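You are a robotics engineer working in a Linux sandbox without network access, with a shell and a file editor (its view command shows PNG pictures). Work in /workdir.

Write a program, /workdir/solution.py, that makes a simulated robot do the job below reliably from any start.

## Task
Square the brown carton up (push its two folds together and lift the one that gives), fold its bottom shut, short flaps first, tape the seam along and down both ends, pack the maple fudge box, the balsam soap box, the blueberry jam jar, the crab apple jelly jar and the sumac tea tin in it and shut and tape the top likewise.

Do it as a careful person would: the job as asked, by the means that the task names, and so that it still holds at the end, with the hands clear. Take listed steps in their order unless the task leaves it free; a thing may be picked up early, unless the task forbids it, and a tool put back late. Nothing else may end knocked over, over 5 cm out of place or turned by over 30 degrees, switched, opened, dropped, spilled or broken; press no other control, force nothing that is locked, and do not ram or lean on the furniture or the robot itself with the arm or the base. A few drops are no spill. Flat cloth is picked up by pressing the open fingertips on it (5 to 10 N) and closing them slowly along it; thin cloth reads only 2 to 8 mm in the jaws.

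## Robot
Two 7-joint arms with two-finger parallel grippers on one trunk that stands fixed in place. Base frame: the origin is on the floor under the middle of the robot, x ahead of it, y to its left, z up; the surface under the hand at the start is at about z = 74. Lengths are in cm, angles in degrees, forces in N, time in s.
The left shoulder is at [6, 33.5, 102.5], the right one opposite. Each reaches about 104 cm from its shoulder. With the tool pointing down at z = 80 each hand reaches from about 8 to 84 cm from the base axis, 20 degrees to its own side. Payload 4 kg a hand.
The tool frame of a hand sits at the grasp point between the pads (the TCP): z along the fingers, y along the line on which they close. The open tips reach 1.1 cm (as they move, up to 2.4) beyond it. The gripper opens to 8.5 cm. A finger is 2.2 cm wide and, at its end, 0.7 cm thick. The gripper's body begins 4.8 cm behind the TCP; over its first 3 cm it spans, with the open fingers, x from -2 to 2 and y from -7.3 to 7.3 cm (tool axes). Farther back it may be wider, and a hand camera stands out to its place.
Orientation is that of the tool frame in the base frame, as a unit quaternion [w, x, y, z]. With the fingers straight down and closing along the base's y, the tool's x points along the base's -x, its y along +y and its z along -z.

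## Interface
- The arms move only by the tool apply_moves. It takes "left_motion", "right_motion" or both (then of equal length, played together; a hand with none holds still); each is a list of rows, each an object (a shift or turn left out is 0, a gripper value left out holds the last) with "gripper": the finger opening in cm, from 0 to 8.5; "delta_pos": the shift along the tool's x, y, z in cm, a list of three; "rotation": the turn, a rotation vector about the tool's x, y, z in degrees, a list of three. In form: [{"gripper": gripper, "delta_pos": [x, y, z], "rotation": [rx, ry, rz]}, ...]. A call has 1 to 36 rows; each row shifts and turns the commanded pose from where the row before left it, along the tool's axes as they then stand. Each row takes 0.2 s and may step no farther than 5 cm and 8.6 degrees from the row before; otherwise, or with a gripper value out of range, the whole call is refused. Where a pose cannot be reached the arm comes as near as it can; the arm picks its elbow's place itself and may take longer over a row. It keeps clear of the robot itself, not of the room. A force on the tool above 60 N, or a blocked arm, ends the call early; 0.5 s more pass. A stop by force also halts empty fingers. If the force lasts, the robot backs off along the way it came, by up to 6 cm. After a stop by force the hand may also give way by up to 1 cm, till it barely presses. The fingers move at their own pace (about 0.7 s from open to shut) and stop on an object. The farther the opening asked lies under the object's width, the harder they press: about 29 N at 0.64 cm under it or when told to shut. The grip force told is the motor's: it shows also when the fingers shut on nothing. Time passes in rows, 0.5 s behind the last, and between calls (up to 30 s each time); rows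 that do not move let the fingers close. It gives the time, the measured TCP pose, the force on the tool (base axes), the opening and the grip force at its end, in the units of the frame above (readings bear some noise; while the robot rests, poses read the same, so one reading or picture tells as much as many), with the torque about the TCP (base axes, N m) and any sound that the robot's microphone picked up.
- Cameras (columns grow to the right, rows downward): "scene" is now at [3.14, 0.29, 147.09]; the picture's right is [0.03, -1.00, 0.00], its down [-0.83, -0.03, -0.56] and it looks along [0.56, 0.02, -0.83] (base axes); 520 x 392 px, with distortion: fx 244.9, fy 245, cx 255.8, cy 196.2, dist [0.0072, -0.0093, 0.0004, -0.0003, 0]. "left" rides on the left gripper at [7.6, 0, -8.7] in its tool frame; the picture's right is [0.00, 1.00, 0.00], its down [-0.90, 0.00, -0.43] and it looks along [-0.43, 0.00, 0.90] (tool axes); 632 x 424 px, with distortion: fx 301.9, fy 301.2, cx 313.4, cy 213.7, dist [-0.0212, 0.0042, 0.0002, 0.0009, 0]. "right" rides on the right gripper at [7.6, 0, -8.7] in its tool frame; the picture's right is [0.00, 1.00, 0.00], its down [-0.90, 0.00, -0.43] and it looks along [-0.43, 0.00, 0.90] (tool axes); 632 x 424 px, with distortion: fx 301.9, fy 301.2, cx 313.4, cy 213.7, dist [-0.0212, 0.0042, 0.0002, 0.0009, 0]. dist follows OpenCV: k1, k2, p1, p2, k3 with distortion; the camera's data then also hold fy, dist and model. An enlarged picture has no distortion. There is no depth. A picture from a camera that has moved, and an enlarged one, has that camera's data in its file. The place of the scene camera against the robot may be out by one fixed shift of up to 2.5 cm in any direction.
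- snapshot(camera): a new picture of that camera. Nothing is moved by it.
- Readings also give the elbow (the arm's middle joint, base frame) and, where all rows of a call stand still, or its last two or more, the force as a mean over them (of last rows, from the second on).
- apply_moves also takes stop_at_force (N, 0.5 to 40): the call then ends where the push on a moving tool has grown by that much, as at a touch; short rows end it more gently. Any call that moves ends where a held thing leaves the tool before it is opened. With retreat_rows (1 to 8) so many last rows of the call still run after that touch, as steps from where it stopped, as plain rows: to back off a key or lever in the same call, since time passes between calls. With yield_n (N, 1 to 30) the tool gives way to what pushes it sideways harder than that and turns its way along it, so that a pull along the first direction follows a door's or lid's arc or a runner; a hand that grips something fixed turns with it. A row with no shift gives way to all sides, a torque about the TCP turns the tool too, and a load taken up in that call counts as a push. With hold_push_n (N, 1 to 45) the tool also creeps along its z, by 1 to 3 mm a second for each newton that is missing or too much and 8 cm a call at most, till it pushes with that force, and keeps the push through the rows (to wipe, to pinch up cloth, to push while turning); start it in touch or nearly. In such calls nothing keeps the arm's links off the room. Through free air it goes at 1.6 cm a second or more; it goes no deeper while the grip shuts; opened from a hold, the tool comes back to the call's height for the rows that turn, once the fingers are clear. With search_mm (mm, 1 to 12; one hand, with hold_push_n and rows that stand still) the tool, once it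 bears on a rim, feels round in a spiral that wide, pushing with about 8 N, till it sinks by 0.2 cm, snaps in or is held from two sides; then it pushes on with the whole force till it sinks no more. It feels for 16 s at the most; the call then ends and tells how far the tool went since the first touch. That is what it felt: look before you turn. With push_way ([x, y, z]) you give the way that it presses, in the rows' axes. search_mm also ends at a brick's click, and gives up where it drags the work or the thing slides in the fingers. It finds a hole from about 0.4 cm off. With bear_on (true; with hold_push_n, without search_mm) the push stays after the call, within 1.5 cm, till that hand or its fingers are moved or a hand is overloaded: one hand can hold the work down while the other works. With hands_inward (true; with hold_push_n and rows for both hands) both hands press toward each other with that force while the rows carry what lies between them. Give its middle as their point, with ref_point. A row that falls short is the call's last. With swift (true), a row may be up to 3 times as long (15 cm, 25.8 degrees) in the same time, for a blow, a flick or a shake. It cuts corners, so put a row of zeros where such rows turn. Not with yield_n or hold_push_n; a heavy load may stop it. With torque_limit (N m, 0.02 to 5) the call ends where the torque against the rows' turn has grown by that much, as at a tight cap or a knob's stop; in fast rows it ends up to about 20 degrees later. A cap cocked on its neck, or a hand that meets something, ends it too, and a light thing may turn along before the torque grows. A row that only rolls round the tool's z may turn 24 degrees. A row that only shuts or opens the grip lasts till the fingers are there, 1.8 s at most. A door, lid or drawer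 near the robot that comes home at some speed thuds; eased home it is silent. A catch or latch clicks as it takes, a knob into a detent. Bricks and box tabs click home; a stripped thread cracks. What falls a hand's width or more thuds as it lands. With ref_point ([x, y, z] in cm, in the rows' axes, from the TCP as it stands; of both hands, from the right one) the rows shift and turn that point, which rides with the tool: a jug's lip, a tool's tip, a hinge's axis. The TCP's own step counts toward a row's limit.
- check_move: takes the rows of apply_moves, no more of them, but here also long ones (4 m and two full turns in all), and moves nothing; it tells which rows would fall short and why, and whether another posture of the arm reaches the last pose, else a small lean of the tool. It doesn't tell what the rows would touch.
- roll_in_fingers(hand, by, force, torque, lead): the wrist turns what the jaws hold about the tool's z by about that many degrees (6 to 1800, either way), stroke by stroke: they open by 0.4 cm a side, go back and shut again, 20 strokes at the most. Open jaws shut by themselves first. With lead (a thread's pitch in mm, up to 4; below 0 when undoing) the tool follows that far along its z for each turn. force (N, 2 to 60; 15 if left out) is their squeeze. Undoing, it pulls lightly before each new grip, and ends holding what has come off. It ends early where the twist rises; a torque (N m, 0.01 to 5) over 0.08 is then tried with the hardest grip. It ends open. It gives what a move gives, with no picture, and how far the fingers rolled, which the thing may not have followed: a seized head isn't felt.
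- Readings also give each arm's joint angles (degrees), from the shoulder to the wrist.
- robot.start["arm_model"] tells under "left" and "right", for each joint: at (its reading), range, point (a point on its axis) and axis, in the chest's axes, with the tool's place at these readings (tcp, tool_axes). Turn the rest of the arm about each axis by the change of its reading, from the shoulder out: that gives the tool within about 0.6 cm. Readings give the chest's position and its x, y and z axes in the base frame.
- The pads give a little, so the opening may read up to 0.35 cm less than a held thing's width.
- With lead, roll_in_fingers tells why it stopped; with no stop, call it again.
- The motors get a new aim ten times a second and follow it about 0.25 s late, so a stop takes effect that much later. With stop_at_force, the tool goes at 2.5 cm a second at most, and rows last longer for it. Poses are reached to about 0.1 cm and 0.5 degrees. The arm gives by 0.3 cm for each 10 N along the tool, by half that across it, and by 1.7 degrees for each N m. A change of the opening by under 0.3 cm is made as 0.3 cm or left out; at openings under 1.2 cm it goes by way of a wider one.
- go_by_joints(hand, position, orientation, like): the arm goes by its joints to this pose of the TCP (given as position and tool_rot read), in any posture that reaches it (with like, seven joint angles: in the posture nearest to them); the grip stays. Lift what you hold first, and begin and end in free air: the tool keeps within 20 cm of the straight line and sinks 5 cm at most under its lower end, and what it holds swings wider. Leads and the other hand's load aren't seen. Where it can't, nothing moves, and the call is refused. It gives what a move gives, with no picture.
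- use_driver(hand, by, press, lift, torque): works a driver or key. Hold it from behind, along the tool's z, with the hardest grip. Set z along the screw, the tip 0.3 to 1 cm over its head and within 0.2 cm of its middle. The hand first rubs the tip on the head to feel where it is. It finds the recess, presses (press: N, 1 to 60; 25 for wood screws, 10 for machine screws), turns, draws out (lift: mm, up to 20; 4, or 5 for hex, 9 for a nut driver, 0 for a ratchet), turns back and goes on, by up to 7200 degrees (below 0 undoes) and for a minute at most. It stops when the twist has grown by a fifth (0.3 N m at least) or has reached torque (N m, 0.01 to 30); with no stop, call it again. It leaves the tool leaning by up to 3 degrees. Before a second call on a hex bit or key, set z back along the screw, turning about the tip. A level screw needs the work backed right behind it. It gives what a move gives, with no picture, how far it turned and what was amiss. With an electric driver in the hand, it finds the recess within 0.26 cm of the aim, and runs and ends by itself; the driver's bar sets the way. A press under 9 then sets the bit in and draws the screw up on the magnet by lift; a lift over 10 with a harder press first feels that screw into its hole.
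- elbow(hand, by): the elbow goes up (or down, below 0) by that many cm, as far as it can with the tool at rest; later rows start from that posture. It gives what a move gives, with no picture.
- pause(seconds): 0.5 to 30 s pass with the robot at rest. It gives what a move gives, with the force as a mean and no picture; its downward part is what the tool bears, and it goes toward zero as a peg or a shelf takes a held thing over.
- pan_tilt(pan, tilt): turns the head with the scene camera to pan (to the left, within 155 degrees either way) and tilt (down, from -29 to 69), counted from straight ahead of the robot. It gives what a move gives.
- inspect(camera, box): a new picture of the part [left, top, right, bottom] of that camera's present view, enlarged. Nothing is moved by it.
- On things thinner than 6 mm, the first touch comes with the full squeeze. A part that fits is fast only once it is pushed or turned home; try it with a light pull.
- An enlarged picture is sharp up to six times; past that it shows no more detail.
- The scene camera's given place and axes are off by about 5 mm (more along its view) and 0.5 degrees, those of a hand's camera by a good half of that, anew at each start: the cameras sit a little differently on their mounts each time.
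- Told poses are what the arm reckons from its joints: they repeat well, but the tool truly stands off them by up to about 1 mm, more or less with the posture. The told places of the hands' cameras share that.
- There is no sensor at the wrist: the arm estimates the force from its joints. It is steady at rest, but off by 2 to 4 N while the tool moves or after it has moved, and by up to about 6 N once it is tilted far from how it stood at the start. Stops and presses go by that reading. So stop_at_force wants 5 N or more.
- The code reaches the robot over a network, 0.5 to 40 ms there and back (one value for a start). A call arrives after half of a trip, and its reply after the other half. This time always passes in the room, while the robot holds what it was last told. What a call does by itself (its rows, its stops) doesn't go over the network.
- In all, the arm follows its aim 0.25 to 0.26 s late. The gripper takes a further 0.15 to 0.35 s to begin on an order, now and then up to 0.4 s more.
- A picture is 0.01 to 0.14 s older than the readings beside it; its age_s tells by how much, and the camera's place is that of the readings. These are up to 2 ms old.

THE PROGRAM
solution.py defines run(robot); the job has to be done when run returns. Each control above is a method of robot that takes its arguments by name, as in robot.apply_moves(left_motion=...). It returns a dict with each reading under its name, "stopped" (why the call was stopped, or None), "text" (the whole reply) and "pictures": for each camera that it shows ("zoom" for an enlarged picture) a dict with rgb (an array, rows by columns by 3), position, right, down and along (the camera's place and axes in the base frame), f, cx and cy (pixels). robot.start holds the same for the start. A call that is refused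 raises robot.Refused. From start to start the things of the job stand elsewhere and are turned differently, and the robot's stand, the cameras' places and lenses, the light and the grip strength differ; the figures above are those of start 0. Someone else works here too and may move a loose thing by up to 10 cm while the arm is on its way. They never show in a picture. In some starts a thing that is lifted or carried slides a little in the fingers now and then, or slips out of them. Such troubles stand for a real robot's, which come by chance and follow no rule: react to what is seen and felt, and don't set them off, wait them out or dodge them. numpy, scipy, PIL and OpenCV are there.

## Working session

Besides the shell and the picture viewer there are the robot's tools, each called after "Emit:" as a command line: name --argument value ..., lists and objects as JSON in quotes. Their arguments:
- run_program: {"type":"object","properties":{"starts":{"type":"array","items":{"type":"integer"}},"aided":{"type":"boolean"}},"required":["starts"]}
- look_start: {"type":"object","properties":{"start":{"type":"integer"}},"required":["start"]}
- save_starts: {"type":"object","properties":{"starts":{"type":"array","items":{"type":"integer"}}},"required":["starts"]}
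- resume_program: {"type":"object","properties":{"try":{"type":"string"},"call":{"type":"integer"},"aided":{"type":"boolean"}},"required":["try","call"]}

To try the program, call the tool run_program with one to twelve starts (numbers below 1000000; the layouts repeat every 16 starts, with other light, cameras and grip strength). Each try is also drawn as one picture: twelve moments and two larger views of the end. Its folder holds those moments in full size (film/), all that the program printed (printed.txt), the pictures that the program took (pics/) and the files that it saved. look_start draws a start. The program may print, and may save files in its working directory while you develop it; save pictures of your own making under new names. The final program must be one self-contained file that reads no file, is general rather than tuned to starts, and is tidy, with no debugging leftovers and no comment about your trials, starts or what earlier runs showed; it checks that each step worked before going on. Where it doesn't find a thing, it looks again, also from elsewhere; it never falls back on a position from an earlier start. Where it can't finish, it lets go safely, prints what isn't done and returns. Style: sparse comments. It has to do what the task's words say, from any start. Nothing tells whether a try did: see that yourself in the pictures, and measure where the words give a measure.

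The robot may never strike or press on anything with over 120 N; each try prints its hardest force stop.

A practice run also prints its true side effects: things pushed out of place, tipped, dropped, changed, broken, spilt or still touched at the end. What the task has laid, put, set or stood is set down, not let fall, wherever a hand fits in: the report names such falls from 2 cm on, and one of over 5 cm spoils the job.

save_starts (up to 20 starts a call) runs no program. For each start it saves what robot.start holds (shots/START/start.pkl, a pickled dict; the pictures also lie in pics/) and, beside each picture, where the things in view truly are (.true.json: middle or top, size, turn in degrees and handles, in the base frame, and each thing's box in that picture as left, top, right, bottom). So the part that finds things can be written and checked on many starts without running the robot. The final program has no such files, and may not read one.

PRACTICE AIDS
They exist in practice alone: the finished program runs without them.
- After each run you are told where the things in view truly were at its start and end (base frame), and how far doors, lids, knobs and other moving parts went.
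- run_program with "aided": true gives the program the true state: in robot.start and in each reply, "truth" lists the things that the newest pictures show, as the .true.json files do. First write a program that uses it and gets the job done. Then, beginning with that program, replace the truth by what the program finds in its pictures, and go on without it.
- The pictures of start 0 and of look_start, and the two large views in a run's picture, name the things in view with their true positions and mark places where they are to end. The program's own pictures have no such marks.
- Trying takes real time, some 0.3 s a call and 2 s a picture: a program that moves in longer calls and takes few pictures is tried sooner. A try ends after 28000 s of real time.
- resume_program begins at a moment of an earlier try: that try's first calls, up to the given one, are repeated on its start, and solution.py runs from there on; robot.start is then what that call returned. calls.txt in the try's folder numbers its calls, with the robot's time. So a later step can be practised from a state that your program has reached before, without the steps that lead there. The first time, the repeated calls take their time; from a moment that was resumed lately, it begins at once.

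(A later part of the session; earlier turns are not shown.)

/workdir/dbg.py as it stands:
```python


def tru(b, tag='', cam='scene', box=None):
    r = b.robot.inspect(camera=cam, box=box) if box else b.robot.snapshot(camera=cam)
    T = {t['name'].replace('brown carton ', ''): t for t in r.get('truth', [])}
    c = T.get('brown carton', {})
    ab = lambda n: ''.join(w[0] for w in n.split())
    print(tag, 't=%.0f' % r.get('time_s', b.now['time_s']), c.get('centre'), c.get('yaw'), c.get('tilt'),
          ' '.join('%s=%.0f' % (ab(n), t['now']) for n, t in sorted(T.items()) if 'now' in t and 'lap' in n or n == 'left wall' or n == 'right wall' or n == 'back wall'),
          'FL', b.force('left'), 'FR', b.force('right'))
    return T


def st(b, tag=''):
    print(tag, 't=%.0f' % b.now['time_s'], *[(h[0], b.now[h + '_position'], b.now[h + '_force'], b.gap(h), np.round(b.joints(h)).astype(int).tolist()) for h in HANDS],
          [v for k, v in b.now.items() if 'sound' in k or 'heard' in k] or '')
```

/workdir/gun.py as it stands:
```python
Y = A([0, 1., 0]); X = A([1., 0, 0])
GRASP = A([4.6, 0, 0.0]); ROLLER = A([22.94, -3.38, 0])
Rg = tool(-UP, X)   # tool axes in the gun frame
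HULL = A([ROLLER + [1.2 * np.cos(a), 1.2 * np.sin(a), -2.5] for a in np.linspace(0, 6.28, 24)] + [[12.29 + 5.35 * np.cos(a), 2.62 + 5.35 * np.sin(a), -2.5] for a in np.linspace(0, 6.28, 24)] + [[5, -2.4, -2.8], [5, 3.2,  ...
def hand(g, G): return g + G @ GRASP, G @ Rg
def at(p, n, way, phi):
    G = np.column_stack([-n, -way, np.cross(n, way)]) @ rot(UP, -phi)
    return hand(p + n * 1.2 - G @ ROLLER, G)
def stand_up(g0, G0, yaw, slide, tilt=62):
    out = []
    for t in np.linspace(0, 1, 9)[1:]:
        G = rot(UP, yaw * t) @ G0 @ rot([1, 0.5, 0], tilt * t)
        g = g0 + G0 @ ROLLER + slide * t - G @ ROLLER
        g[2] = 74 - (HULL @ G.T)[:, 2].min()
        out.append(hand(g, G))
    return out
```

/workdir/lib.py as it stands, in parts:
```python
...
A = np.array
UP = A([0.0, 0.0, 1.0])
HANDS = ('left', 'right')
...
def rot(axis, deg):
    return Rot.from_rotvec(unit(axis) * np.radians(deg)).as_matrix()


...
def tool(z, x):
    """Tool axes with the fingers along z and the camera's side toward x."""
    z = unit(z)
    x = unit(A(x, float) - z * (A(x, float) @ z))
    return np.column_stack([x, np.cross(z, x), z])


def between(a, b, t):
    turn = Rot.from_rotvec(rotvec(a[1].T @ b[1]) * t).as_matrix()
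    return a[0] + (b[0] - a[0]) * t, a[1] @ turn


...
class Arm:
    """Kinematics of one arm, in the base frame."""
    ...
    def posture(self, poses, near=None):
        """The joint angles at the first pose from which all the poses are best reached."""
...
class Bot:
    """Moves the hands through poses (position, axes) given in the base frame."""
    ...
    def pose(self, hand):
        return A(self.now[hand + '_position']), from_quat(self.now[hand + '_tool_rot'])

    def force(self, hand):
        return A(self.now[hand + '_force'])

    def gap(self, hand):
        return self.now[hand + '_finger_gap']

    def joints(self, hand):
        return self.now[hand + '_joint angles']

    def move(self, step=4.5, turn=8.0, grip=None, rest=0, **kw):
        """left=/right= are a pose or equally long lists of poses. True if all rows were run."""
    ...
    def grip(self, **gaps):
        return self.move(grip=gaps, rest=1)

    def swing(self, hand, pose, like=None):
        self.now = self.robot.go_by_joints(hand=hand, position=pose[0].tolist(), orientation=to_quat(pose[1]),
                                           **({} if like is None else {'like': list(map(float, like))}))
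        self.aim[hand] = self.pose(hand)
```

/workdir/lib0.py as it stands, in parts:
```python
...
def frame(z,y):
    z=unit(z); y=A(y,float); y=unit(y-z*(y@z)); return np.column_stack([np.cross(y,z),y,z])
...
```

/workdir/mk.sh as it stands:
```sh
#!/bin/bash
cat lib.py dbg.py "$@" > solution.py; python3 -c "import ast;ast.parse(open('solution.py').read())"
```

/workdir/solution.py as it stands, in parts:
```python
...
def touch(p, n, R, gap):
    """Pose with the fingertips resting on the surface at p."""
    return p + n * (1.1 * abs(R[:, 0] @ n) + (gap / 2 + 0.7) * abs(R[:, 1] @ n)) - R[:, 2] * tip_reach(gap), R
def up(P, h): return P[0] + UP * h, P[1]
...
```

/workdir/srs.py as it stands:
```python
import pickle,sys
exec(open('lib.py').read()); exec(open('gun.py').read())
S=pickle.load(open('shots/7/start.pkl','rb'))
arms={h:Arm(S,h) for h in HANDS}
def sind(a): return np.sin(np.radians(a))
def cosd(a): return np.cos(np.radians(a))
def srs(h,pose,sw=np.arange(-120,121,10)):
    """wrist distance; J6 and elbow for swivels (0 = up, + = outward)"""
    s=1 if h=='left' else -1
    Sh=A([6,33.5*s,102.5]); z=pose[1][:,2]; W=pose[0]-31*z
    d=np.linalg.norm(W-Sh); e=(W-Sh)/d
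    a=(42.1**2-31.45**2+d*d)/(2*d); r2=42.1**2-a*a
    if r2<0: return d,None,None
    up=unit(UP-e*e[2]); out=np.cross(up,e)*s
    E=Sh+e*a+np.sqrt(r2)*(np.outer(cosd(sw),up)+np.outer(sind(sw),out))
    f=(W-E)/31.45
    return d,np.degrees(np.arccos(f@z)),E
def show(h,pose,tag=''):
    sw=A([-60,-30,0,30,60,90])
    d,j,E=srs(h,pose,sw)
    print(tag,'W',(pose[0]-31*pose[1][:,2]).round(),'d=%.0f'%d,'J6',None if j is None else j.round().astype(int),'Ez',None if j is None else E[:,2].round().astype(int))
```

```bash
cd /workdir
cp e.py e25.py; tail -2 runs/025_start7/calls.txt; sed -n '1,/^def frame/p' e.py > h.py; cat > e.py <<'EOF'
def run(robot):
    b = Bot(robot)
    arms = {h: Arm(robot.start, h) for h in HANDS}
    c0 = A([44.1, -19.9, 92.7]); c = A([45, -20, 92.7])
    E = {'left': 1, 'right': -1}
    def lean(e, l, t=30): return tool(-UP * cosd(t) - e * l * sind(t), e * l)
    def clamp(h, c, yaw, d):
        s, l = frame(yaw); e = E[h]
        return touch(c + e * l * (8.83 + d) - UP * 2.5, e * l, lean(e, l, 22), 6)
    s, l = frame(15)
    def long(h, a, r=6.0):
        e = E[h]
        d, n = UP * cosd(a) - e * l * sind(a), e * l * cosd(a) + UP * sind(a)
        return touch(c + l * 8.5 * e + s * 2 + d * r + n * 0.33, n, lean(e, l), 6)
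    def straddle(x, hh): return touch(c + s * x + UP * (0.33 + hh), UP, tool(-UP * cosd(30) + s * sind(30), -s), 7)
    b.move(left=(A([40, 15, 102.]), b.aim['left'][1]), grip={'left': 6, 'right': 6})
    for h, park in (('left', A([36, 14, 104.])), ('right', A([52, -48, 104.]))):
        path = [(park, clamp(h, c0, 90, 3)[1]), up(clamp(h, c0, 90, 3), 12)] + [clamp(h, c, y, 0) for y in (90, 65, 40, 15)] + [long(h, 30), long(h, 90)]
        if h == 'left': path += [up(long(h, 90), 9), straddle(-8.5, 9), straddle(-8.5, 0)]
        cost, q = arms[h].posture(path, b.joints(h)); print(h, cost, q)
        b.swing(h, path[0], q)
    b.move(**{h: [up(clamp(h, c0, 90, 3), 12), clamp(h, c0, 90, 3)] for h in HANDS}, step=3)
    b.move(**{h: clamp(h, c0, 90, -0.4) for h in HANDS}, step=0.6, rest=2)
    tru(b, 'clamped')
    b.move(**{h: [clamp(h, c0 + (c - c0) * t, 90 - 75 * t, -0.4) for t in np.linspace(0, 1, 12)[1:]] for h in HANDS}, turn=4)
    tru(b, 'turned')
    for _ in range(2):
        if b.move(**{h: clamp(h, c, 15, 2) for h in HANDS}, step=0.6): break
    b.move(**{h: [up(clamp(h, c, 15, 2), 8), long(h, 20)] for h in HANDS}, step=2, grip={'left': 6, 'right': 6})
    b.move(**{h: [long(h, a) for a in range(30, 93, 10)] for h in HANDS}, step=1, rest=2)
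    tru(b, 'shut')
    b.move(right=b.aim['right'], rest=4, hold_push_n=10, bear_on=True)
    for _ in range(2):
        if b.move(left=[up(long('left', 90), 9)], step=2): break
    b.move(left=straddle(-8.5, 9), grip={'left': 7})
    b.move(left=straddle(-8.5, 0), step=1.5)
    b.move(left=b.aim['left'], rest=6, hold_push_n=20, bear_on=True)
    tru(b, 'straddle')
    for _ in range(2):
        if b.move(right=up(long('right', 90), 6), step=2): break
    b.move(right=(A([45, -50, 102.]), b.aim['right'][1]), grip={'right': 4})
    T = tru(b, 'right off'); st(b)
    for n, t in T.items(): print(n, t.get('centre'), t.get('pivot'), t.get('axis'), t.get('now'))
EOF
./mk.sh h.py e.py
```

```text
101 189.4 s apply_moves
102 189.4 s snapshot
```

Emit:
resume_program --try "runs/025_start7" --call 102 --aided true

```text
start 7: the program ran to its end; ended at 247 s after 21 calls; force stops 0; side effects: gift carton back bottom is still touched; gift carton front bottom is still touched; picture: runs/026_start7/film.png
truly, at the start (base frame, cm): brown carton middle [42.0, -9.5, 74.2], turned -90.0 degrees; maple fudge box middle [49.1, 7.8, 75.7], turned -24.0 degrees; brown carton inside top [37.5, -9.5, 82.8], turned -90.0 degrees; balsam soap box middle [48.7, 28.8, 75.4], turned -76.0 degrees; blueberry jam jar middle [61.5, 16.0, 77.0], turned -51.0 degrees; crab apple jelly jar middle [28.8, 28.1, 77.0], turned 13.0 degrees; sumac tea tin middle [28.4, 7.9, 77.1], turned -94.0 degrees; brown carton back top flap middle [51.4, -26.5, 75.2], turned to 0.0 degrees (shut 90.0, open 0.0); brown carton front top flap middle [51.4, -9.5, 74.2], turned to 0.0 degrees (shut 90.0, open 0.0); brown carton left top flap middle [51.0, -6.0, 74.9], turned to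 0.0 degrees (shut 90.0, open 0.0); brown carton back wall middle [42.0, -26.5, 75.2], turned to 178.0 degrees (shut 90.0, open 0.0); brown carton left wall middle [42.0, -6.0, 74.9], turned to 2.0 degrees (shut 90.0, open 0.0); brown carton back bottom flap middle [32.6, -26.5, 75.2], turned to 0.0 degrees (shut 90.0, open 0.0); brown carton front bottom flap middle [32.6, -9.5, 74.2], turned to 0.0 degrees (shut 90.0, open 0.0); brown carton left bottom flap middle [33.0, -6.0, 74.9], turned to 0.0 degrees (shut 90.0, open 0.0); carton leaflet middle [82.9, -18.0, 87.3], turned -90.0 degrees
truly, at the end (base frame, cm): brown carton middle [43.1, -11.5, 87.6], turned -165.0 degrees; maple fudge box middle [49.1, 7.8, 75.7], turned -24.0 degrees; crab apple jelly jar middle [28.8, 28.1, 77.0], turned 13.0 degrees; sumac tea tin middle [28.4, 7.9, 77.1], turned -94.0 degrees; brown carton right bottom flap middle [37.8, -21.9, 92.3], turned to 90.0 degrees (shut 90.0, open 0.0); brown carton right wall middle [33.6, -23.0, 87.6], turned to 89.9 degrees (shut 90.0, open 0.0); brown carton back bottom flap middle [46.5, -24.1, 92.7], turned to 90.3 degrees (shut 90.0, open 0.0); brown carton front bottom flap middle [44.3, -15.6, 92.7], turned to 90.3 degrees (shut 90.0, open 0.0); brown carton back wall middle [47.6, -28.3, 87.6], turned to 90.1 degrees (shut 90.0, open 0.0); brown carton right top flap middle [33.6, -23.0, 78.7], turned to 0.0 degrees (shut 90.0, open 0.0); brown carton left bottom flap middle [53.0, -17.8, 92.3], turned to 90.0 degrees (shut 90.0, open 0.0); brown carton back top flap middle [47.6, -28.3, 78.3], turned to -0.0 degrees (shut 90.0, open 0.0); brown carton front top flap middle [43.2, -11.6, 78.3], turned to 1.3 degrees (shut 90.0,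 open 0.0); brown carton left wall middle [57.1, -16.7, 87.6], turned to 89.9 degrees (shut 90.0, open 0.0); red tape gun middle [43.8, -52.8, 76.9], turned 5.0 degrees; brown carton left top flap middle [57.1, -16.7, 78.7], turned to -0.0 degrees (shut 90.0, open 0.0)
truly, parts that move: brown carton back top flap turns from 90 (shut) to 0 (open) degrees: 0 at the start, -1.1 to 1.9 on the way, -0 at the end; brown carton front top flap turns from 90 (shut) to 0 (open) degrees: 0 at the start, -0.8 to 1.3 on the way, 1.3 at the end; brown carton left top flap turns from 90 (shut) to 0 (open) degrees: 0 at the start, 0 to 0 on the way, -0 at the end; brown carton back wall turns from 90 (shut) to 0 (open) degrees: 178 at the start, 90.1 to 178 on the way, 90.1 at the end; brown carton left wall turns from 90 (shut) to 0 (open) degrees: 2 at the start, 2 to 89.9 on the way, 89.9 at the end; brown carton back bottom flap turns from 90 (shut) to 0 (open) degrees: 0 at the start, -0.1 to 90.3 on the way, 90.3 at the end; brown carton front bottom flap turns from 90 (shut) to 0 (open) degrees: 0 at the start, -1.4 to 90.3 on the way, 90.3 at the end; brown carton left bottom flap turns from 90 (shut) to 0 (open) degrees: 0 at the start, 0 to 90.7 on the way, 90 at the end
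left 2.54835609592195 [  31.98898392   -3.42250247  -12.88816967  115.36930155 -161.7422701
  -53.47983932  -54.001575  ]
right inf None
!! None [('right hand out of reach, approached as far as the arm can', 'row 12 (row 12: joint 6 at its end (1 is at the shoulder); short by 1.7 cm and 1.0 degrees)')]
clamped t=222 [35.4, -19.6, 87.6] -90.0 90 bbf=31 btf=0 bw=92 fbf=34 ftf=1 lbf=88 lw=88 rbf=88 rtf=0 rw=88 FL [-7.2 -0.4  5.8] FR [ 9.6 -1.5  6.7]
turned t=226 [42.9, -11.6, 87.6] -165.0 90 bbf=31 btf=0 bw=90 fbf=33 ftf=1 lbf=86 lw=90 rbf=85 rtf=0 rw=90 FL [-1.8  5.9  0.5] FR [ 6.4 -5.6  2.2]
shut t=233 [43.0, -11.7, 87.6] -165.0 90 bbf=87 btf=1 bw=90 fbf=86 ftf=0 lbf=90 lw=90 rbf=90 rw=90 FL [-0.3  3.9  6.3] FR [ 1.9 -4.1  5.7]
straddle t=243 [42.9, -11.4, 87.6] -165.0 90 bbf=90 btf=-1 bw=90 fbf=90 lbf=90 ltf=-0 lw=90 rbf=90 rtf=0 rw=90 FL [-7.5 -2.7 16.5] FR [ 0.4 -2.1 10.5]
right off t=247 [43.1, -11.5, 87.6] -165.0 90 bbf=90 btf=-0 bw=90 fbf=90 ftf=1 lbf=90 lw=90 rbf=90 rtf=0 rw=90 FL [-6.  -2.9 17.7] FR [1.3 1.1 1.3]
 t=247 ('l', [36.6, -22.52, 94.57], [-6.0, -2.9, 17.7], 7.42, [62, 51, -32, 59, -125, -84, -110]) ('r', [44.86, -49.71, 101.24], [1.3, 1.1, 1.3], 4.03, [-28, 34, 15, 74, -24, 99, -30]) 
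brown carton [43.1, -11.5, 87.6] None None None
maple fudge box [49.1, 7.8, 75.7] None None None
balsam soap box [48.7, 28.8, 75.4] None None None
blueberry jam jar [61.5, 16.0, 77.0] None None None
crab apple jelly jar [28.8, 28.1, 77.0] None None None
sumac tea tin [28.4, 7.9, 77.1] None None None
right bottom flap [37.8, -21.9, 92.3] [33.6, -23.0, 92.3] [-0.26, 0.97, 0.0] 90.0
right wall [33.6, -23.0, 87.6] [31.6, -14.8, 87.6] [0.0, 0.0, 1.0] 89.9
back bottom flap [46.5, -24.1, 92.7] [47.6, -28.3, 92.7] [-0.97, -0.26, 0.0] 90.3
front bottom flap [44.3, -15.6, 92.7] [43.1, -11.5, 92.7] [0.97, 0.26, 0.0] 90.3
back wall [47.6, -28.3, 87.6] [36.0, -31.2, 87.6] [0.0, 0.0, 1.0] 90.1
right top flap [33.6, -23.0, 78.7] [33.6, -23.0, 83.0] [0.26, -0.97, 0.0] 0.0
left bottom flap [53.0, -17.8, 92.3] [57.1, -16.7, 92.3] [0.26, -0.97, 0.0] 90.0
back top flap [47.6, -28.3, 78.3] [47.6, -28.3, 82.6] [0.97, 0.26, 0.0] -0.0
front top flap [43.2, -11.6, 78.3] [43.1, -11.5, 82.6] [-0.97, -0.26, 0.0] 1.3
left wall [57.1, -16.7, 87.6] [59.2, -25.0, 87.6] [0.0, 0.0, 1.0] 89.9
```

```bash
cd /workdir
cp e.py e26.py; tail -2 runs/026_start7/calls.txt; cat > e.py <<'EOF'
def run(robot):
    b = Bot(robot)
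    arms = {h: Arm(robot.start, h) for h in HANDS}
    c = A([45.35, -19.9, 92.87]); s, l = frame(15)
    G0 = rot(UP, 5); g0 = A([43.8 - 8.7, -52.8 - 2.43, 76.8])
    p, R = hand(g0, G0)
    path = [(p + UP * 20, R), (p, R)] + stand_up(g0, G0, -30, A([-3, -6, 0]))
    path.append((path[-1][0] + UP * 8, path[-1][1]))
    P0 = c + s * 12.33 - UP * 6
    pre = at(P0 + s * 3 - l * 18, s, UP, -75)
    path += [between(path[-1], pre, t) for t in (.25, .5, .75, 1)] + [at(P0 + s * 3, s, UP, -65), at(P0, s, UP, -65)]
    rest = [at(P0 + UP * 6, s, UP, -70), at(c + s * 12.3, UP, -s, -10), at(c, UP, -s, -20), at(c - s * 12.3, UP, -s, -45), at(c - s * 12.3, -s, -UP, 25), at(c - s * 12.3 - UP * 6, -s, -UP, 10), at(c - s * 12.3 - UP * 6, -s, -UP, 55)]
    cost, q = arms['right'].posture(path + rest)
    print(cost, q)
    if q is None:
        cost, q = arms['right'].posture(path)
        print(cost, q)
    b.swing('right', path[0], q)
    b.move(right=path[1], step=3, rest=2)
    b.grip(right=0)
    def gun(tag):
        T = {t['name']: t for t in robot.snapshot(camera='right')['truth']}
        g = T.get('red tape gun'); p, R = b.pose('right')
        print(tag, b.force('right'), b.now['right_torque'], b.gap('right'), g and [(R.T @ (A(v) - p)).round(1) for v in (g['centre'], g['handles'][0])])
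    gun('gripped')
    b.move(right=path[2:10], step=2, rest=3)
    gun('stood')
    b.move(right=path[10:16], step=3, rest=3)
    gun('turned'); st(b)
    robot.pan_tilt(pan=-25, tilt=52)
    tru(b, 'ready')
EOF
./mk.sh h.py gun.py e.py
```

```text
122 246.9 s apply_moves
123 246.9 s snapshot
```

Emit:
resume_program --try "runs/026_start7" --call 123 --aided true

```text
start 7: the program ran to its end; ended at 266 s after 10 calls; force stops 0; side effects: gift carton back bottom is still touched; gift carton front bottom is still touched; gift tape gun is still touched; picture: runs/027_start7/film.png
truly, at the start (base frame, cm): brown carton middle [42.0, -9.5, 74.2], turned -90.0 degrees; maple fudge box middle [49.1, 7.8, 75.7], turned -24.0 degrees; brown carton inside top [37.5, -9.5, 82.8], turned -90.0 degrees; balsam soap box middle [48.7, 28.8, 75.4], turned -76.0 degrees; blueberry jam jar middle [61.5, 16.0, 77.0], turned -51.0 degrees; crab apple jelly jar middle [28.8, 28.1, 77.0], turned 13.0 degrees; sumac tea tin middle [28.4, 7.9, 77.1], turned -94.0 degrees; brown carton back top flap middle [51.4, -26.5, 75.2], turned to 0.0 degrees (shut 90.0, open 0.0); brown carton front top flap middle [51.4, -9.5, 74.2], turned to 0.0 degrees (shut 90.0, open 0.0); brown carton left top flap middle [51.0, -6.0, 74.9], turned to 0.0 degrees (shut 90.0, open 0.0); brown carton back wall middle [42.0, -26.5, 75.2], turned to 178.0 degrees (shut 90.0, open 0.0); brown carton left wall middle [42.0, -6.0, 74.9], turned to 2.0 degrees (shut 90.0, open 0.0); brown carton back bottom flap middle [32.6, -26.5, 75.2], turned to 0.0 degrees (shut 90.0, open 0.0); brown carton front bottom flap middle [32.6, -9.5, 74.2], turned to 0.0 degrees (shut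 90.0, open 0.0); brown carton left bottom flap middle [33.0, -6.0, 74.9], turned to 0.0 degrees (shut 90.0, open 0.0); carton leaflet middle [82.9, -18.0, 87.3], turned -90.0 degrees
truly, at the end (base frame, cm): brown carton middle [43.1, -11.4, 87.6], turned -165.0 degrees; maple fudge box middle [49.1, 7.8, 75.7], turned -24.0 degrees; brown carton inside top [45.3, -19.8, 92.1], turned -165.0 degrees; balsam soap box middle [48.7, 28.8, 75.4], turned -76.0 degrees; crab apple jelly jar middle [28.8, 28.1, 77.0], turned 13.0 degrees; sumac tea tin middle [28.4, 7.9, 77.1], turned -94.0 degrees; brown carton right bottom flap middle [37.7, -21.9, 92.3], turned to 90.0 degrees (shut 90.0, open 0.0); red tape gun middle [59.8, -45.2, 95.5], turned -17.0 degrees; brown carton right wall middle [33.5, -23.0, 87.6], turned to 89.9 degrees (shut 90.0, open 0.0); brown carton back bottom flap middle [46.4, -24.1, 92.7], turned to 90.3 degrees (shut 90.0, open 0.0); brown carton front bottom flap middle [44.2, -15.6, 92.7], turned to 90.3 degrees (shut 90.0, open 0.0); brown carton back wall middle [47.5, -28.2, 87.6], turned to 90.1 degrees (shut 90.0, open 0.0); brown carton right top flap middle [33.5, -23.0, 78.7], turned to 0.0 degrees (shut 90.0, open 0.0); brown carton left bottom flap middle [52.9, -17.8, 92.3], turned to 90.0 degrees (shut 90.0, open 0.0); brown carton back top flap middle [47.6, -28.3, 78.3], turned to -0.4 degrees (shut 90.0, open 0.0); brown carton front top flap middle [43.1, -11.5, 78.3], turned to 0.9 degrees (shut 90.0, open 0.0)
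truly, parts that move: brown carton back top flap turns from 90 (shut) to 0 (open) degrees: 0 at the start, -1.9 to 0.6 on the way, -0.4 at the end; brown carton front top flap turns from 90 (shut) to 0 (open) degrees: 0 at the start, -0.2 to 1 on the way, 0.9 at the end; brown carton left top flap turns from 90 (shut) to 0 (open) degrees: 0 at the start, 0 to 0 on the way, -0 at the end; brown carton back wall turns from 90 (shut) to 0 (open) degrees: 178 at the start, 90.1 to 178 on the way, 90.1 at the end; brown carton left wall turns from 90 (shut) to 0 (open) degrees: 2 at the start, 2 to 89.9 on the way, 89.9 at the end; brown carton back bottom flap turns from 90 (shut) to 0 (open) degrees: 0 at the start, 0 to 90.3 on the way, 90.3 at the end; brown carton front bottom flap turns from 90 (shut) to 0 (open) degrees: 0 at the start, 0 to 90.3 on the way, 90.3 at the end; brown carton left bottom flap turns from 90 (shut) to 0 (open) degrees: 0 at the start, 0 to 90 on the way, 90 at the end
inf None
inf None
gripped [1.1 0.6 1.7] [-0.18, -0.15, -0.31] 2.2 [array([ 4.3, -1.8, -0.1]), array([-5. , -0. , -0.1])]
stood [ 3.1  2.4 -3.8] [-0.15, 0.28, 0.14] 2.2 [array([ 4.4, -1.8,  0.2]), array([-4.9, -0. , -0.3])]
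!! None [('right hand out of reach, approached as far as the arm can', 'row 11 (row 11: joint 6 at its end (1 is at the shoulder); short by 1.0 cm and 2.0 degrees)')]
turned [ 2.5 -1.1 -5.6] [0.18, 0.15, 0.05] 2.2 [array([ 4.4, -1.8,  0.1]), array([-5. , -0.1, -0.3])]
 t=264 ('l', [36.59, -22.5, 94.55], [-6.1, -2.7, 19.1], 7.42, [59, 53, -39, 60, -120, -86, -112]) ('r', [56.41, -45.09, 98.62], [2.5, -1.1, -5.6], 2.2, [-48, 81, -66, 33, -3, 117, -51]) 
ready t=264 [43.1, -11.4, 87.6] -165.0 90 bbf=90 btf=-0 bw=90 fbf=90 ftf=1 lbf=90 rbf=90 rtf=0 rw=90 FL [-6.1 -2.7 19.1] FR [ 2.5 -1.1 -5.6]
```

```bash
cd /workdir && tail -12 runs/027_start7/calls.txt; cat > t.py <<'EOF'
exec(open('srs.py').read())
exec(open('h.py').read())
c = A([45.35, -19.9, 92.87]); s, l = frame(15)
P0 = c + s * 12.33 - UP * 6
P=[at(P0 + s * 3 - l * 18, s, UP, -75),at(P0 + s * 2 - l * 12, s, UP, -90),at(P0 + s * 2, s, UP, -90),at(P0, s, UP, -90),at(P0, s, UP, -65),at(P0, s, UP, -45),at(P0 + UP * 6, s, UP, -70),at(P0 + UP * 6, s, UP, -90), at(c + s * 12.3, UP, -s, -10), at(c, UP, -s, -20), at(c - s * 12.3, UP, -s, -45), at(c - s * 12.3, -s, -UP, 25), at(c - s * 12.3 - UP * 6, -s, -UP, 10), at(c - s * 12.3 - UP * 6, -s, -UP, 55)]
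for p in P: show('right',p, arms['right'].posture([p])[0].__round__(1))
print(arms['right'].posture(P[2:4]+P[7:]))
print(arms['right'].posture(P[2:5]+P[6:7]+P[8:]))
EOF
python3 t.py
```

```text
122 247.9 s apply_moves
123 247.9 s snapshot
124 253.0 s go_by_joints
125 255.3 s apply_moves
126 256.6 s apply_moves
127 256.6 s snapshot
128 261.0 s apply_moves
129 261.0 s snapshot
130 264.3 s apply_moves
131 264.3 s snapshot
132 265.6 s pan_tilt
133 265.7 s snapshot
inf W [ 82. -61. 104.] d=81 J6 None Ez None
5.2 W [ 75. -57. 105.] d=73 J6 [133 129 123 118 114 113] Ez [107 109 110 109 107 104]
0.4 W [ 72. -45. 105.] d=67 J6 [139 127 112  99  89  86] Ez [112 117 119 117 112 104]
0.2 W [ 70. -45. 105.] d=65 J6 [142 128 112  97  87  83] Ez [113 119 121 119 113 104]
1.8 W [ 77. -44. 102.] d=72 J6 [126 120 112 105 100  98] Ez [106 109 111 109 106 102]
inf W [ 81. -42.  97.] d=76 J6 None Ez None
0.9 W [ 76. -44. 109.] d=71 J6 [130 122 113 104  97  95] Ez [111 115 116 115 111 106]
0.2 W [ 70. -45. 111.] d=65 J6 [142 129 113  99  88  84] Ez [116 122 124 122 116 108]
0.1 W [ 65. -47. 113.] d=62 J6 [149 132 114  97  84  78] Ez [118 126 128 126 118 109]
0.1 W [ 50. -51. 112.] d=49 J6 [162 137 114  92  76  67] Ez [122 132 135 132 122 109]
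0.6 W [ 31. -56. 109.] d=34 J6 [135 124 108  91  76  67] Ez [123 134 139 134 123 108]
1.3 W [ 26. -57. 104.] d=31 J6 [117 108  97  84  75  70] Ez [119 131 135 131 119 104]
1.1 W [ 23. -58.  93.] d=31 J6 [105  92  80  71  70  75] Ez [109 120 124 120 109  94]
0.5 W [ 33. -55. 104.] d=35 J6 [132 118 101  84  71  65] Ez [119 130 134 130 119 104]
(np.float64(1.2605294882161309), array([-22.54186514,  71.43457317, -37.05356021,  49.22214683,
       -49.13846981,  97.63806089, -68.40475878]))
(np.float64(1.8894215068122493), array([-27.3151381 ,  77.32118774, -58.11333889,  48.77667501,
       -31.06967266,  91.12630945, -75.9459318 ]))
```

```bash
cd /workdir && cat > e.py <<'EOF'
def run(robot):
    b = Bot(robot)
    arms = {h: Arm(robot.start, h) for h in HANDS}
    c = A([45.3, -19.85, 92.87]); s, l = frame(15)
    b.move(right=up(b.aim['right'], 10), step=3)
    P0 = c + s * 12.33 - UP * 6
    pre = at(c - l * 20 + s * 3, UP, -s, 0)
    b.move(right=pre, step=3)
    path = [pre, at(c - l * 12 + s * 8 + UP * 2, UP, -s, 0), at(c + s * 15.5 + UP * 2, UP, -s, 0), at(P0 + s * 2, s, UP, -85)]
    rest = [at(P0, s, UP, -70), at(P0 + UP * 6, s, UP, -70), at(c + s * 12.3, UP, -s, -10), at(c, UP, -s, -20), at(c - s * 12.3, UP, -s, -45), at(c - s * 12.3, -s, -UP, 25), at(c - s * 12.3 - UP * 6, -s, -UP, 10), at(c - s * 12.3 - UP * 6, -s, -UP, 55)]
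    cost, q = arms['right'].posture(path + rest, b.joints('right'))
    print(cost, q, b.joints('right'))
    b.swing('right', pre, q)
    b.move(right=path[1:], step=3)
    b.move(right=at(P0 + s * 1, s, UP, -70))
    st(b)
    robot.pan_tilt(pan=-25, tilt=52)
    tru(b, 'ready')
    b.move(right=at(P0 - s * 0.4, s, UP, -70), step=0.3, rest=3)
    st(b, 'pressed'); print(b.now['text'])
    b.move(right=at(P0 - s * 0.4 + UP * 3, s, UP, -70), step=0.5)
    st(b, 'up3'); print(b.now['text'])
    b.move(right=at(P0 - s * 0.4 + UP * 6, s, UP, -70), step=0.5)
    st(b, 'up6')
    e = c + s * 12.33
    b.move(right=[at(e - (s * cosd(a) + UP * sind(a)) * 0.4, s * cosd(a) + UP * sind(a), UP * cosd(a) - s * sind(a), -70 + a * 0.7) for a in range(15, 91, 15)], turn=4)
    st(b, 'corner')
    b.move(right=at(c + s * 5 - UP * 0.4, UP, -s, -10), step=0.7)
    st(b, 'top'); print(b.now['text'])
    T = tru(b, 'top', box=[200, 100, 360, 240])
    print(list(T))
EOF
./mk.sh h.py gun.py e.py
```

```text
(no output)
```

Emit:
resume_program --try "runs/027_start7" --call 129 --aided true

```text
start 7: the program ran to its end; ended at 284 s after 13 calls; force stops 0; side effects: gift carton back bottom is still touched; gift carton front bottom is still touched; gift tape gun is still touched; picture: runs/028_start7/film.png
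truly, at the start (base frame, cm): brown carton middle [42.0, -9.5, 74.2], turned -90.0 degrees; maple fudge box middle [49.1, 7.8, 75.7], turned -24.0 degrees; brown carton inside top [37.5, -9.5, 82.8], turned -90.0 degrees; balsam soap box middle [48.7, 28.8, 75.4], turned -76.0 degrees; blueberry jam jar middle [61.5, 16.0, 77.0], turned -51.0 degrees; crab apple jelly jar middle [28.8, 28.1, 77.0], turned 13.0 degrees; sumac tea tin middle [28.4, 7.9, 77.1], turned -94.0 degrees; brown carton back top flap middle [51.4, -26.5, 75.2], turned to 0.0 degrees (shut 90.0, open 0.0); brown carton front top flap middle [51.4, -9.5, 74.2], turned to 0.0 degrees (shut 90.0, open 0.0); brown carton left top flap middle [51.0, -6.0, 74.9], turned to 0.0 degrees (shut 90.0, open 0.0); brown carton back wall middle [42.0, -26.5, 75.2], turned to 178.0 degrees (shut 90.0, open 0.0); brown carton left wall middle [42.0, -6.0, 74.9], turned to 2.0 degrees (shut 90.0, open 0.0); brown carton back bottom flap middle [32.6, -26.5, 75.2], turned to 0.0 degrees (shut 90.0, open 0.0); brown carton front bottom flap middle [32.6, -9.5, 74.2], turned to 0.0 degrees (shut 90.0, open 0.0); brown carton left bottom flap middle [33.0, -6.0, 74.9], turned to 0.0 degrees (shut 90.0, open 0.0); carton leaflet middle [82.9, -18.0, 87.3], turned -90.0 degrees
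truly, at the end (base frame, cm): brown carton middle [43.1, -11.4, 87.6], turned -165.0 degrees; maple fudge box middle [49.1, 7.8, 75.7], turned -24.0 degrees; brown carton inside top [45.3, -19.8, 92.1], turned -165.0 degrees; balsam soap box middle [48.7, 28.8, 75.4], turned -76.0 degrees; blueberry jam jar middle [61.5, 16.0, 77.0], turned -51.0 degrees; crab apple jelly jar middle [28.8, 28.1, 77.0], turned 13.0 degrees; sumac tea tin middle [28.4, 7.9, 77.1], turned -94.0 degrees; brown carton right bottom flap middle [37.7, -21.9, 92.3], turned to 90.0 degrees (shut 90.0, open 0.0); red tape gun middle [53.4, -17.4, 109.1], turned 23.0 degrees; brown carton right wall middle [33.6, -23.0, 87.6], turned to 89.9 degrees (shut 90.0, open 0.0); brown carton back bottom flap middle [46.4, -24.1, 92.7], turned to 90.3 degrees (shut 90.0, open 0.0); brown carton front bottom flap middle [44.2, -15.6, 92.7], turned to 90.3 degrees (shut 90.0, open 0.0); brown carton back wall middle [47.6, -28.2, 87.6], turned to 90.2 degrees (shut 90.0, open 0.0); brown carton right top flap middle [33.5, -23.0, 78.7], turned to 0.0 degrees (shut 90.0, open 0.0); brown carton left bottom flap middle [52.9, -17.8, 92.3], turned to 90.0 degrees (shut 90.0, open 0.0); brown carton front top flap middle [43.1, -11.5, 78.3], turned to 0.9 degrees (shut 90.0, open 0.0)
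truly, parts that move: brown carton back top flap turns from 90 (shut) to 0 (open) degrees: 0 at the start, -0.5 to 0 on the way, -0.4 at the end; brown carton front top flap turns from 90 (shut) to 0 (open) degrees: 0 at the start, 0 to 1 on the way, 0.9 at the end; brown carton left top flap turns from 90 (shut) to 0 (open) degrees: 0 at the start, 0 to 0 on the way, 0 at the end; brown carton back wall turns from 90 (shut) to 0 (open) degrees: 178 at the start, 90.1 to 178 on the way, 90.2 at the end; brown carton left wall turns from 90 (shut) to 0 (open) degrees: 2 at the start, 2 to 89.9 on the way, 89.9 at the end; brown carton back bottom flap turns from 90 (shut) to 0 (open) degrees: 0 at the start, 0 to 90.3 on the way, 90.3 at the end; brown carton front bottom flap turns from 90 (shut) to 0 (open) degrees: 0 at the start, 0 to 90.3 on the way, 90.3 at the end; brown carton left bottom flap turns from 90 (shut) to 0 (open) degrees: 0 at the start, 0 to 90 on the way, 90 at the end
ger_gap: 7.42
left_grip_force: 8.9
left_joint angles: [59.0, 52.9, -39.2, 59.4, -120.2, -86.2, -112.4]
left_elbow: [23.7, 4.8, 128.21]
right_position: [67.21, -14.08, 105.98]
right_tool_rot: [0.332, -0.479, 0.52, 0.624]
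right_force: [6.7, 2.5, -6.1]
right_torque: [0.44, -0.68, 0.45]
right_finger_gap: 2.2
right_grip_force: 23.7
right_joint angles: [-20.9, 79.7, -56.4, 34.5, -32.7, 96.9, -99.9]
right_elbow: [44.32, -48.5, 110.51]
right joints allow a turn about the tool's z of: [80.0, -290.0]
chest position: [-0.02, 0.01, 102.51]
chest axes: [[1.0, 0.0, 0.0002], [0.0, 1.0, -0.0001], [-0.0002, 0.0001, 1.0]]
head pan, tilt: [-25.0, 51.9]
up6 t=278 ('l', [36.61, -22.5, 94.55], [-6.1, -3.1, 19.3], 7.42, [59, 53, -39, 59, -120, -86, -112]) ('r', [67.24, -14.06, 108.95], [6.4, 2.0, -5.2], 2.2, [-21, 78, -59, 33, -31, 97, -104]) 
corner t=281 ('l', [36.61, -22.5, 94.55], [-5.8, -3.4, 18.6], 7.42, [59, 53, -39, 60, -120, -86, -112]) ('r', [58.33, -16.38, 112.4], [7.6, 1.7, -0.5], 2.2, [-36, 70, -66, 63, -30, 85, -72]) ['rip']
top t=284 ('l', [36.61, -22.5, 94.55], [-5.8, -3.2, 19.0], 7.42, [59, 53, -39, 60, -120, -86, -112]) ('r', [50.27, -18.46, 112.71], [6.9, 1.6, 5.2], 2.63, [-48, 66, -70, 82, -30, 80, -64]) ['rip']
time_s: 283.5
left_position: [36.61, -22.5, 94.55]
left_tool_rot: [0.257, -0.127, 0.958, 0.022]
left_force: [-5.8, -3.2, 19.0]
left_still pressing with: 20
left_torque: [-0.37, -0.02, 0.03]
left_finger_gap: 7.42
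left_grip_force: 8.9
left_joint angles: [59.0, 52.9, -39.2, 59.5, -120.2, -86.2, -112.4]
left_elbow: [23.7, 4.8, 128.21]
right_position: [50.27, -18.46, 112.71]
right_tool_rot: [-0.482, 0.598, -0.375, -0.519]
right_force: [6.9, 1.6, 5.2]
right_torque: [0.22, -0.66, 0.73]
right_finger_gap: 2.63
right_grip_force: 24.3
right_joint angles: [-47.8, 66.2, -69.8, 81.7, -30.4, 79.5, -64.2]
right_elbow: [31.0, -62.0, 119.99]
right joints allow a turn about the tool's z of: [130.0, -310.0]
chest position: [-0.04, 0.01, 102.51]
chest axes: [[1.0, 0.0, 0.0005], [0.0, 1.0, -0.0001], [-0.0005, 0.0001, 1.0]]
head pan, tilt: [-25.0, 51.9]
heard: rip
top t=284 [43.1, -11.4, 87.6] -165.0 90 bbf=90 bw=90 fbf=90 ftf=1 lbf=90 rbf=90 rtf=0 rw=90 FL [-5.8 -3.2 19. ] FR [6.9 1.6 5.2]
['brown carton', 'maple fudge box', 'inside', 'balsam soap box', 'blueberry jam jar', 'crab apple jelly jar', 'sumac tea tin', 'right bottom flap', 'red tape gun', 'right wall', 'back bottom flap', 'front bottom flap', 'back wall', 'right top flap', 'left bottom flap', 'front top flap']
```

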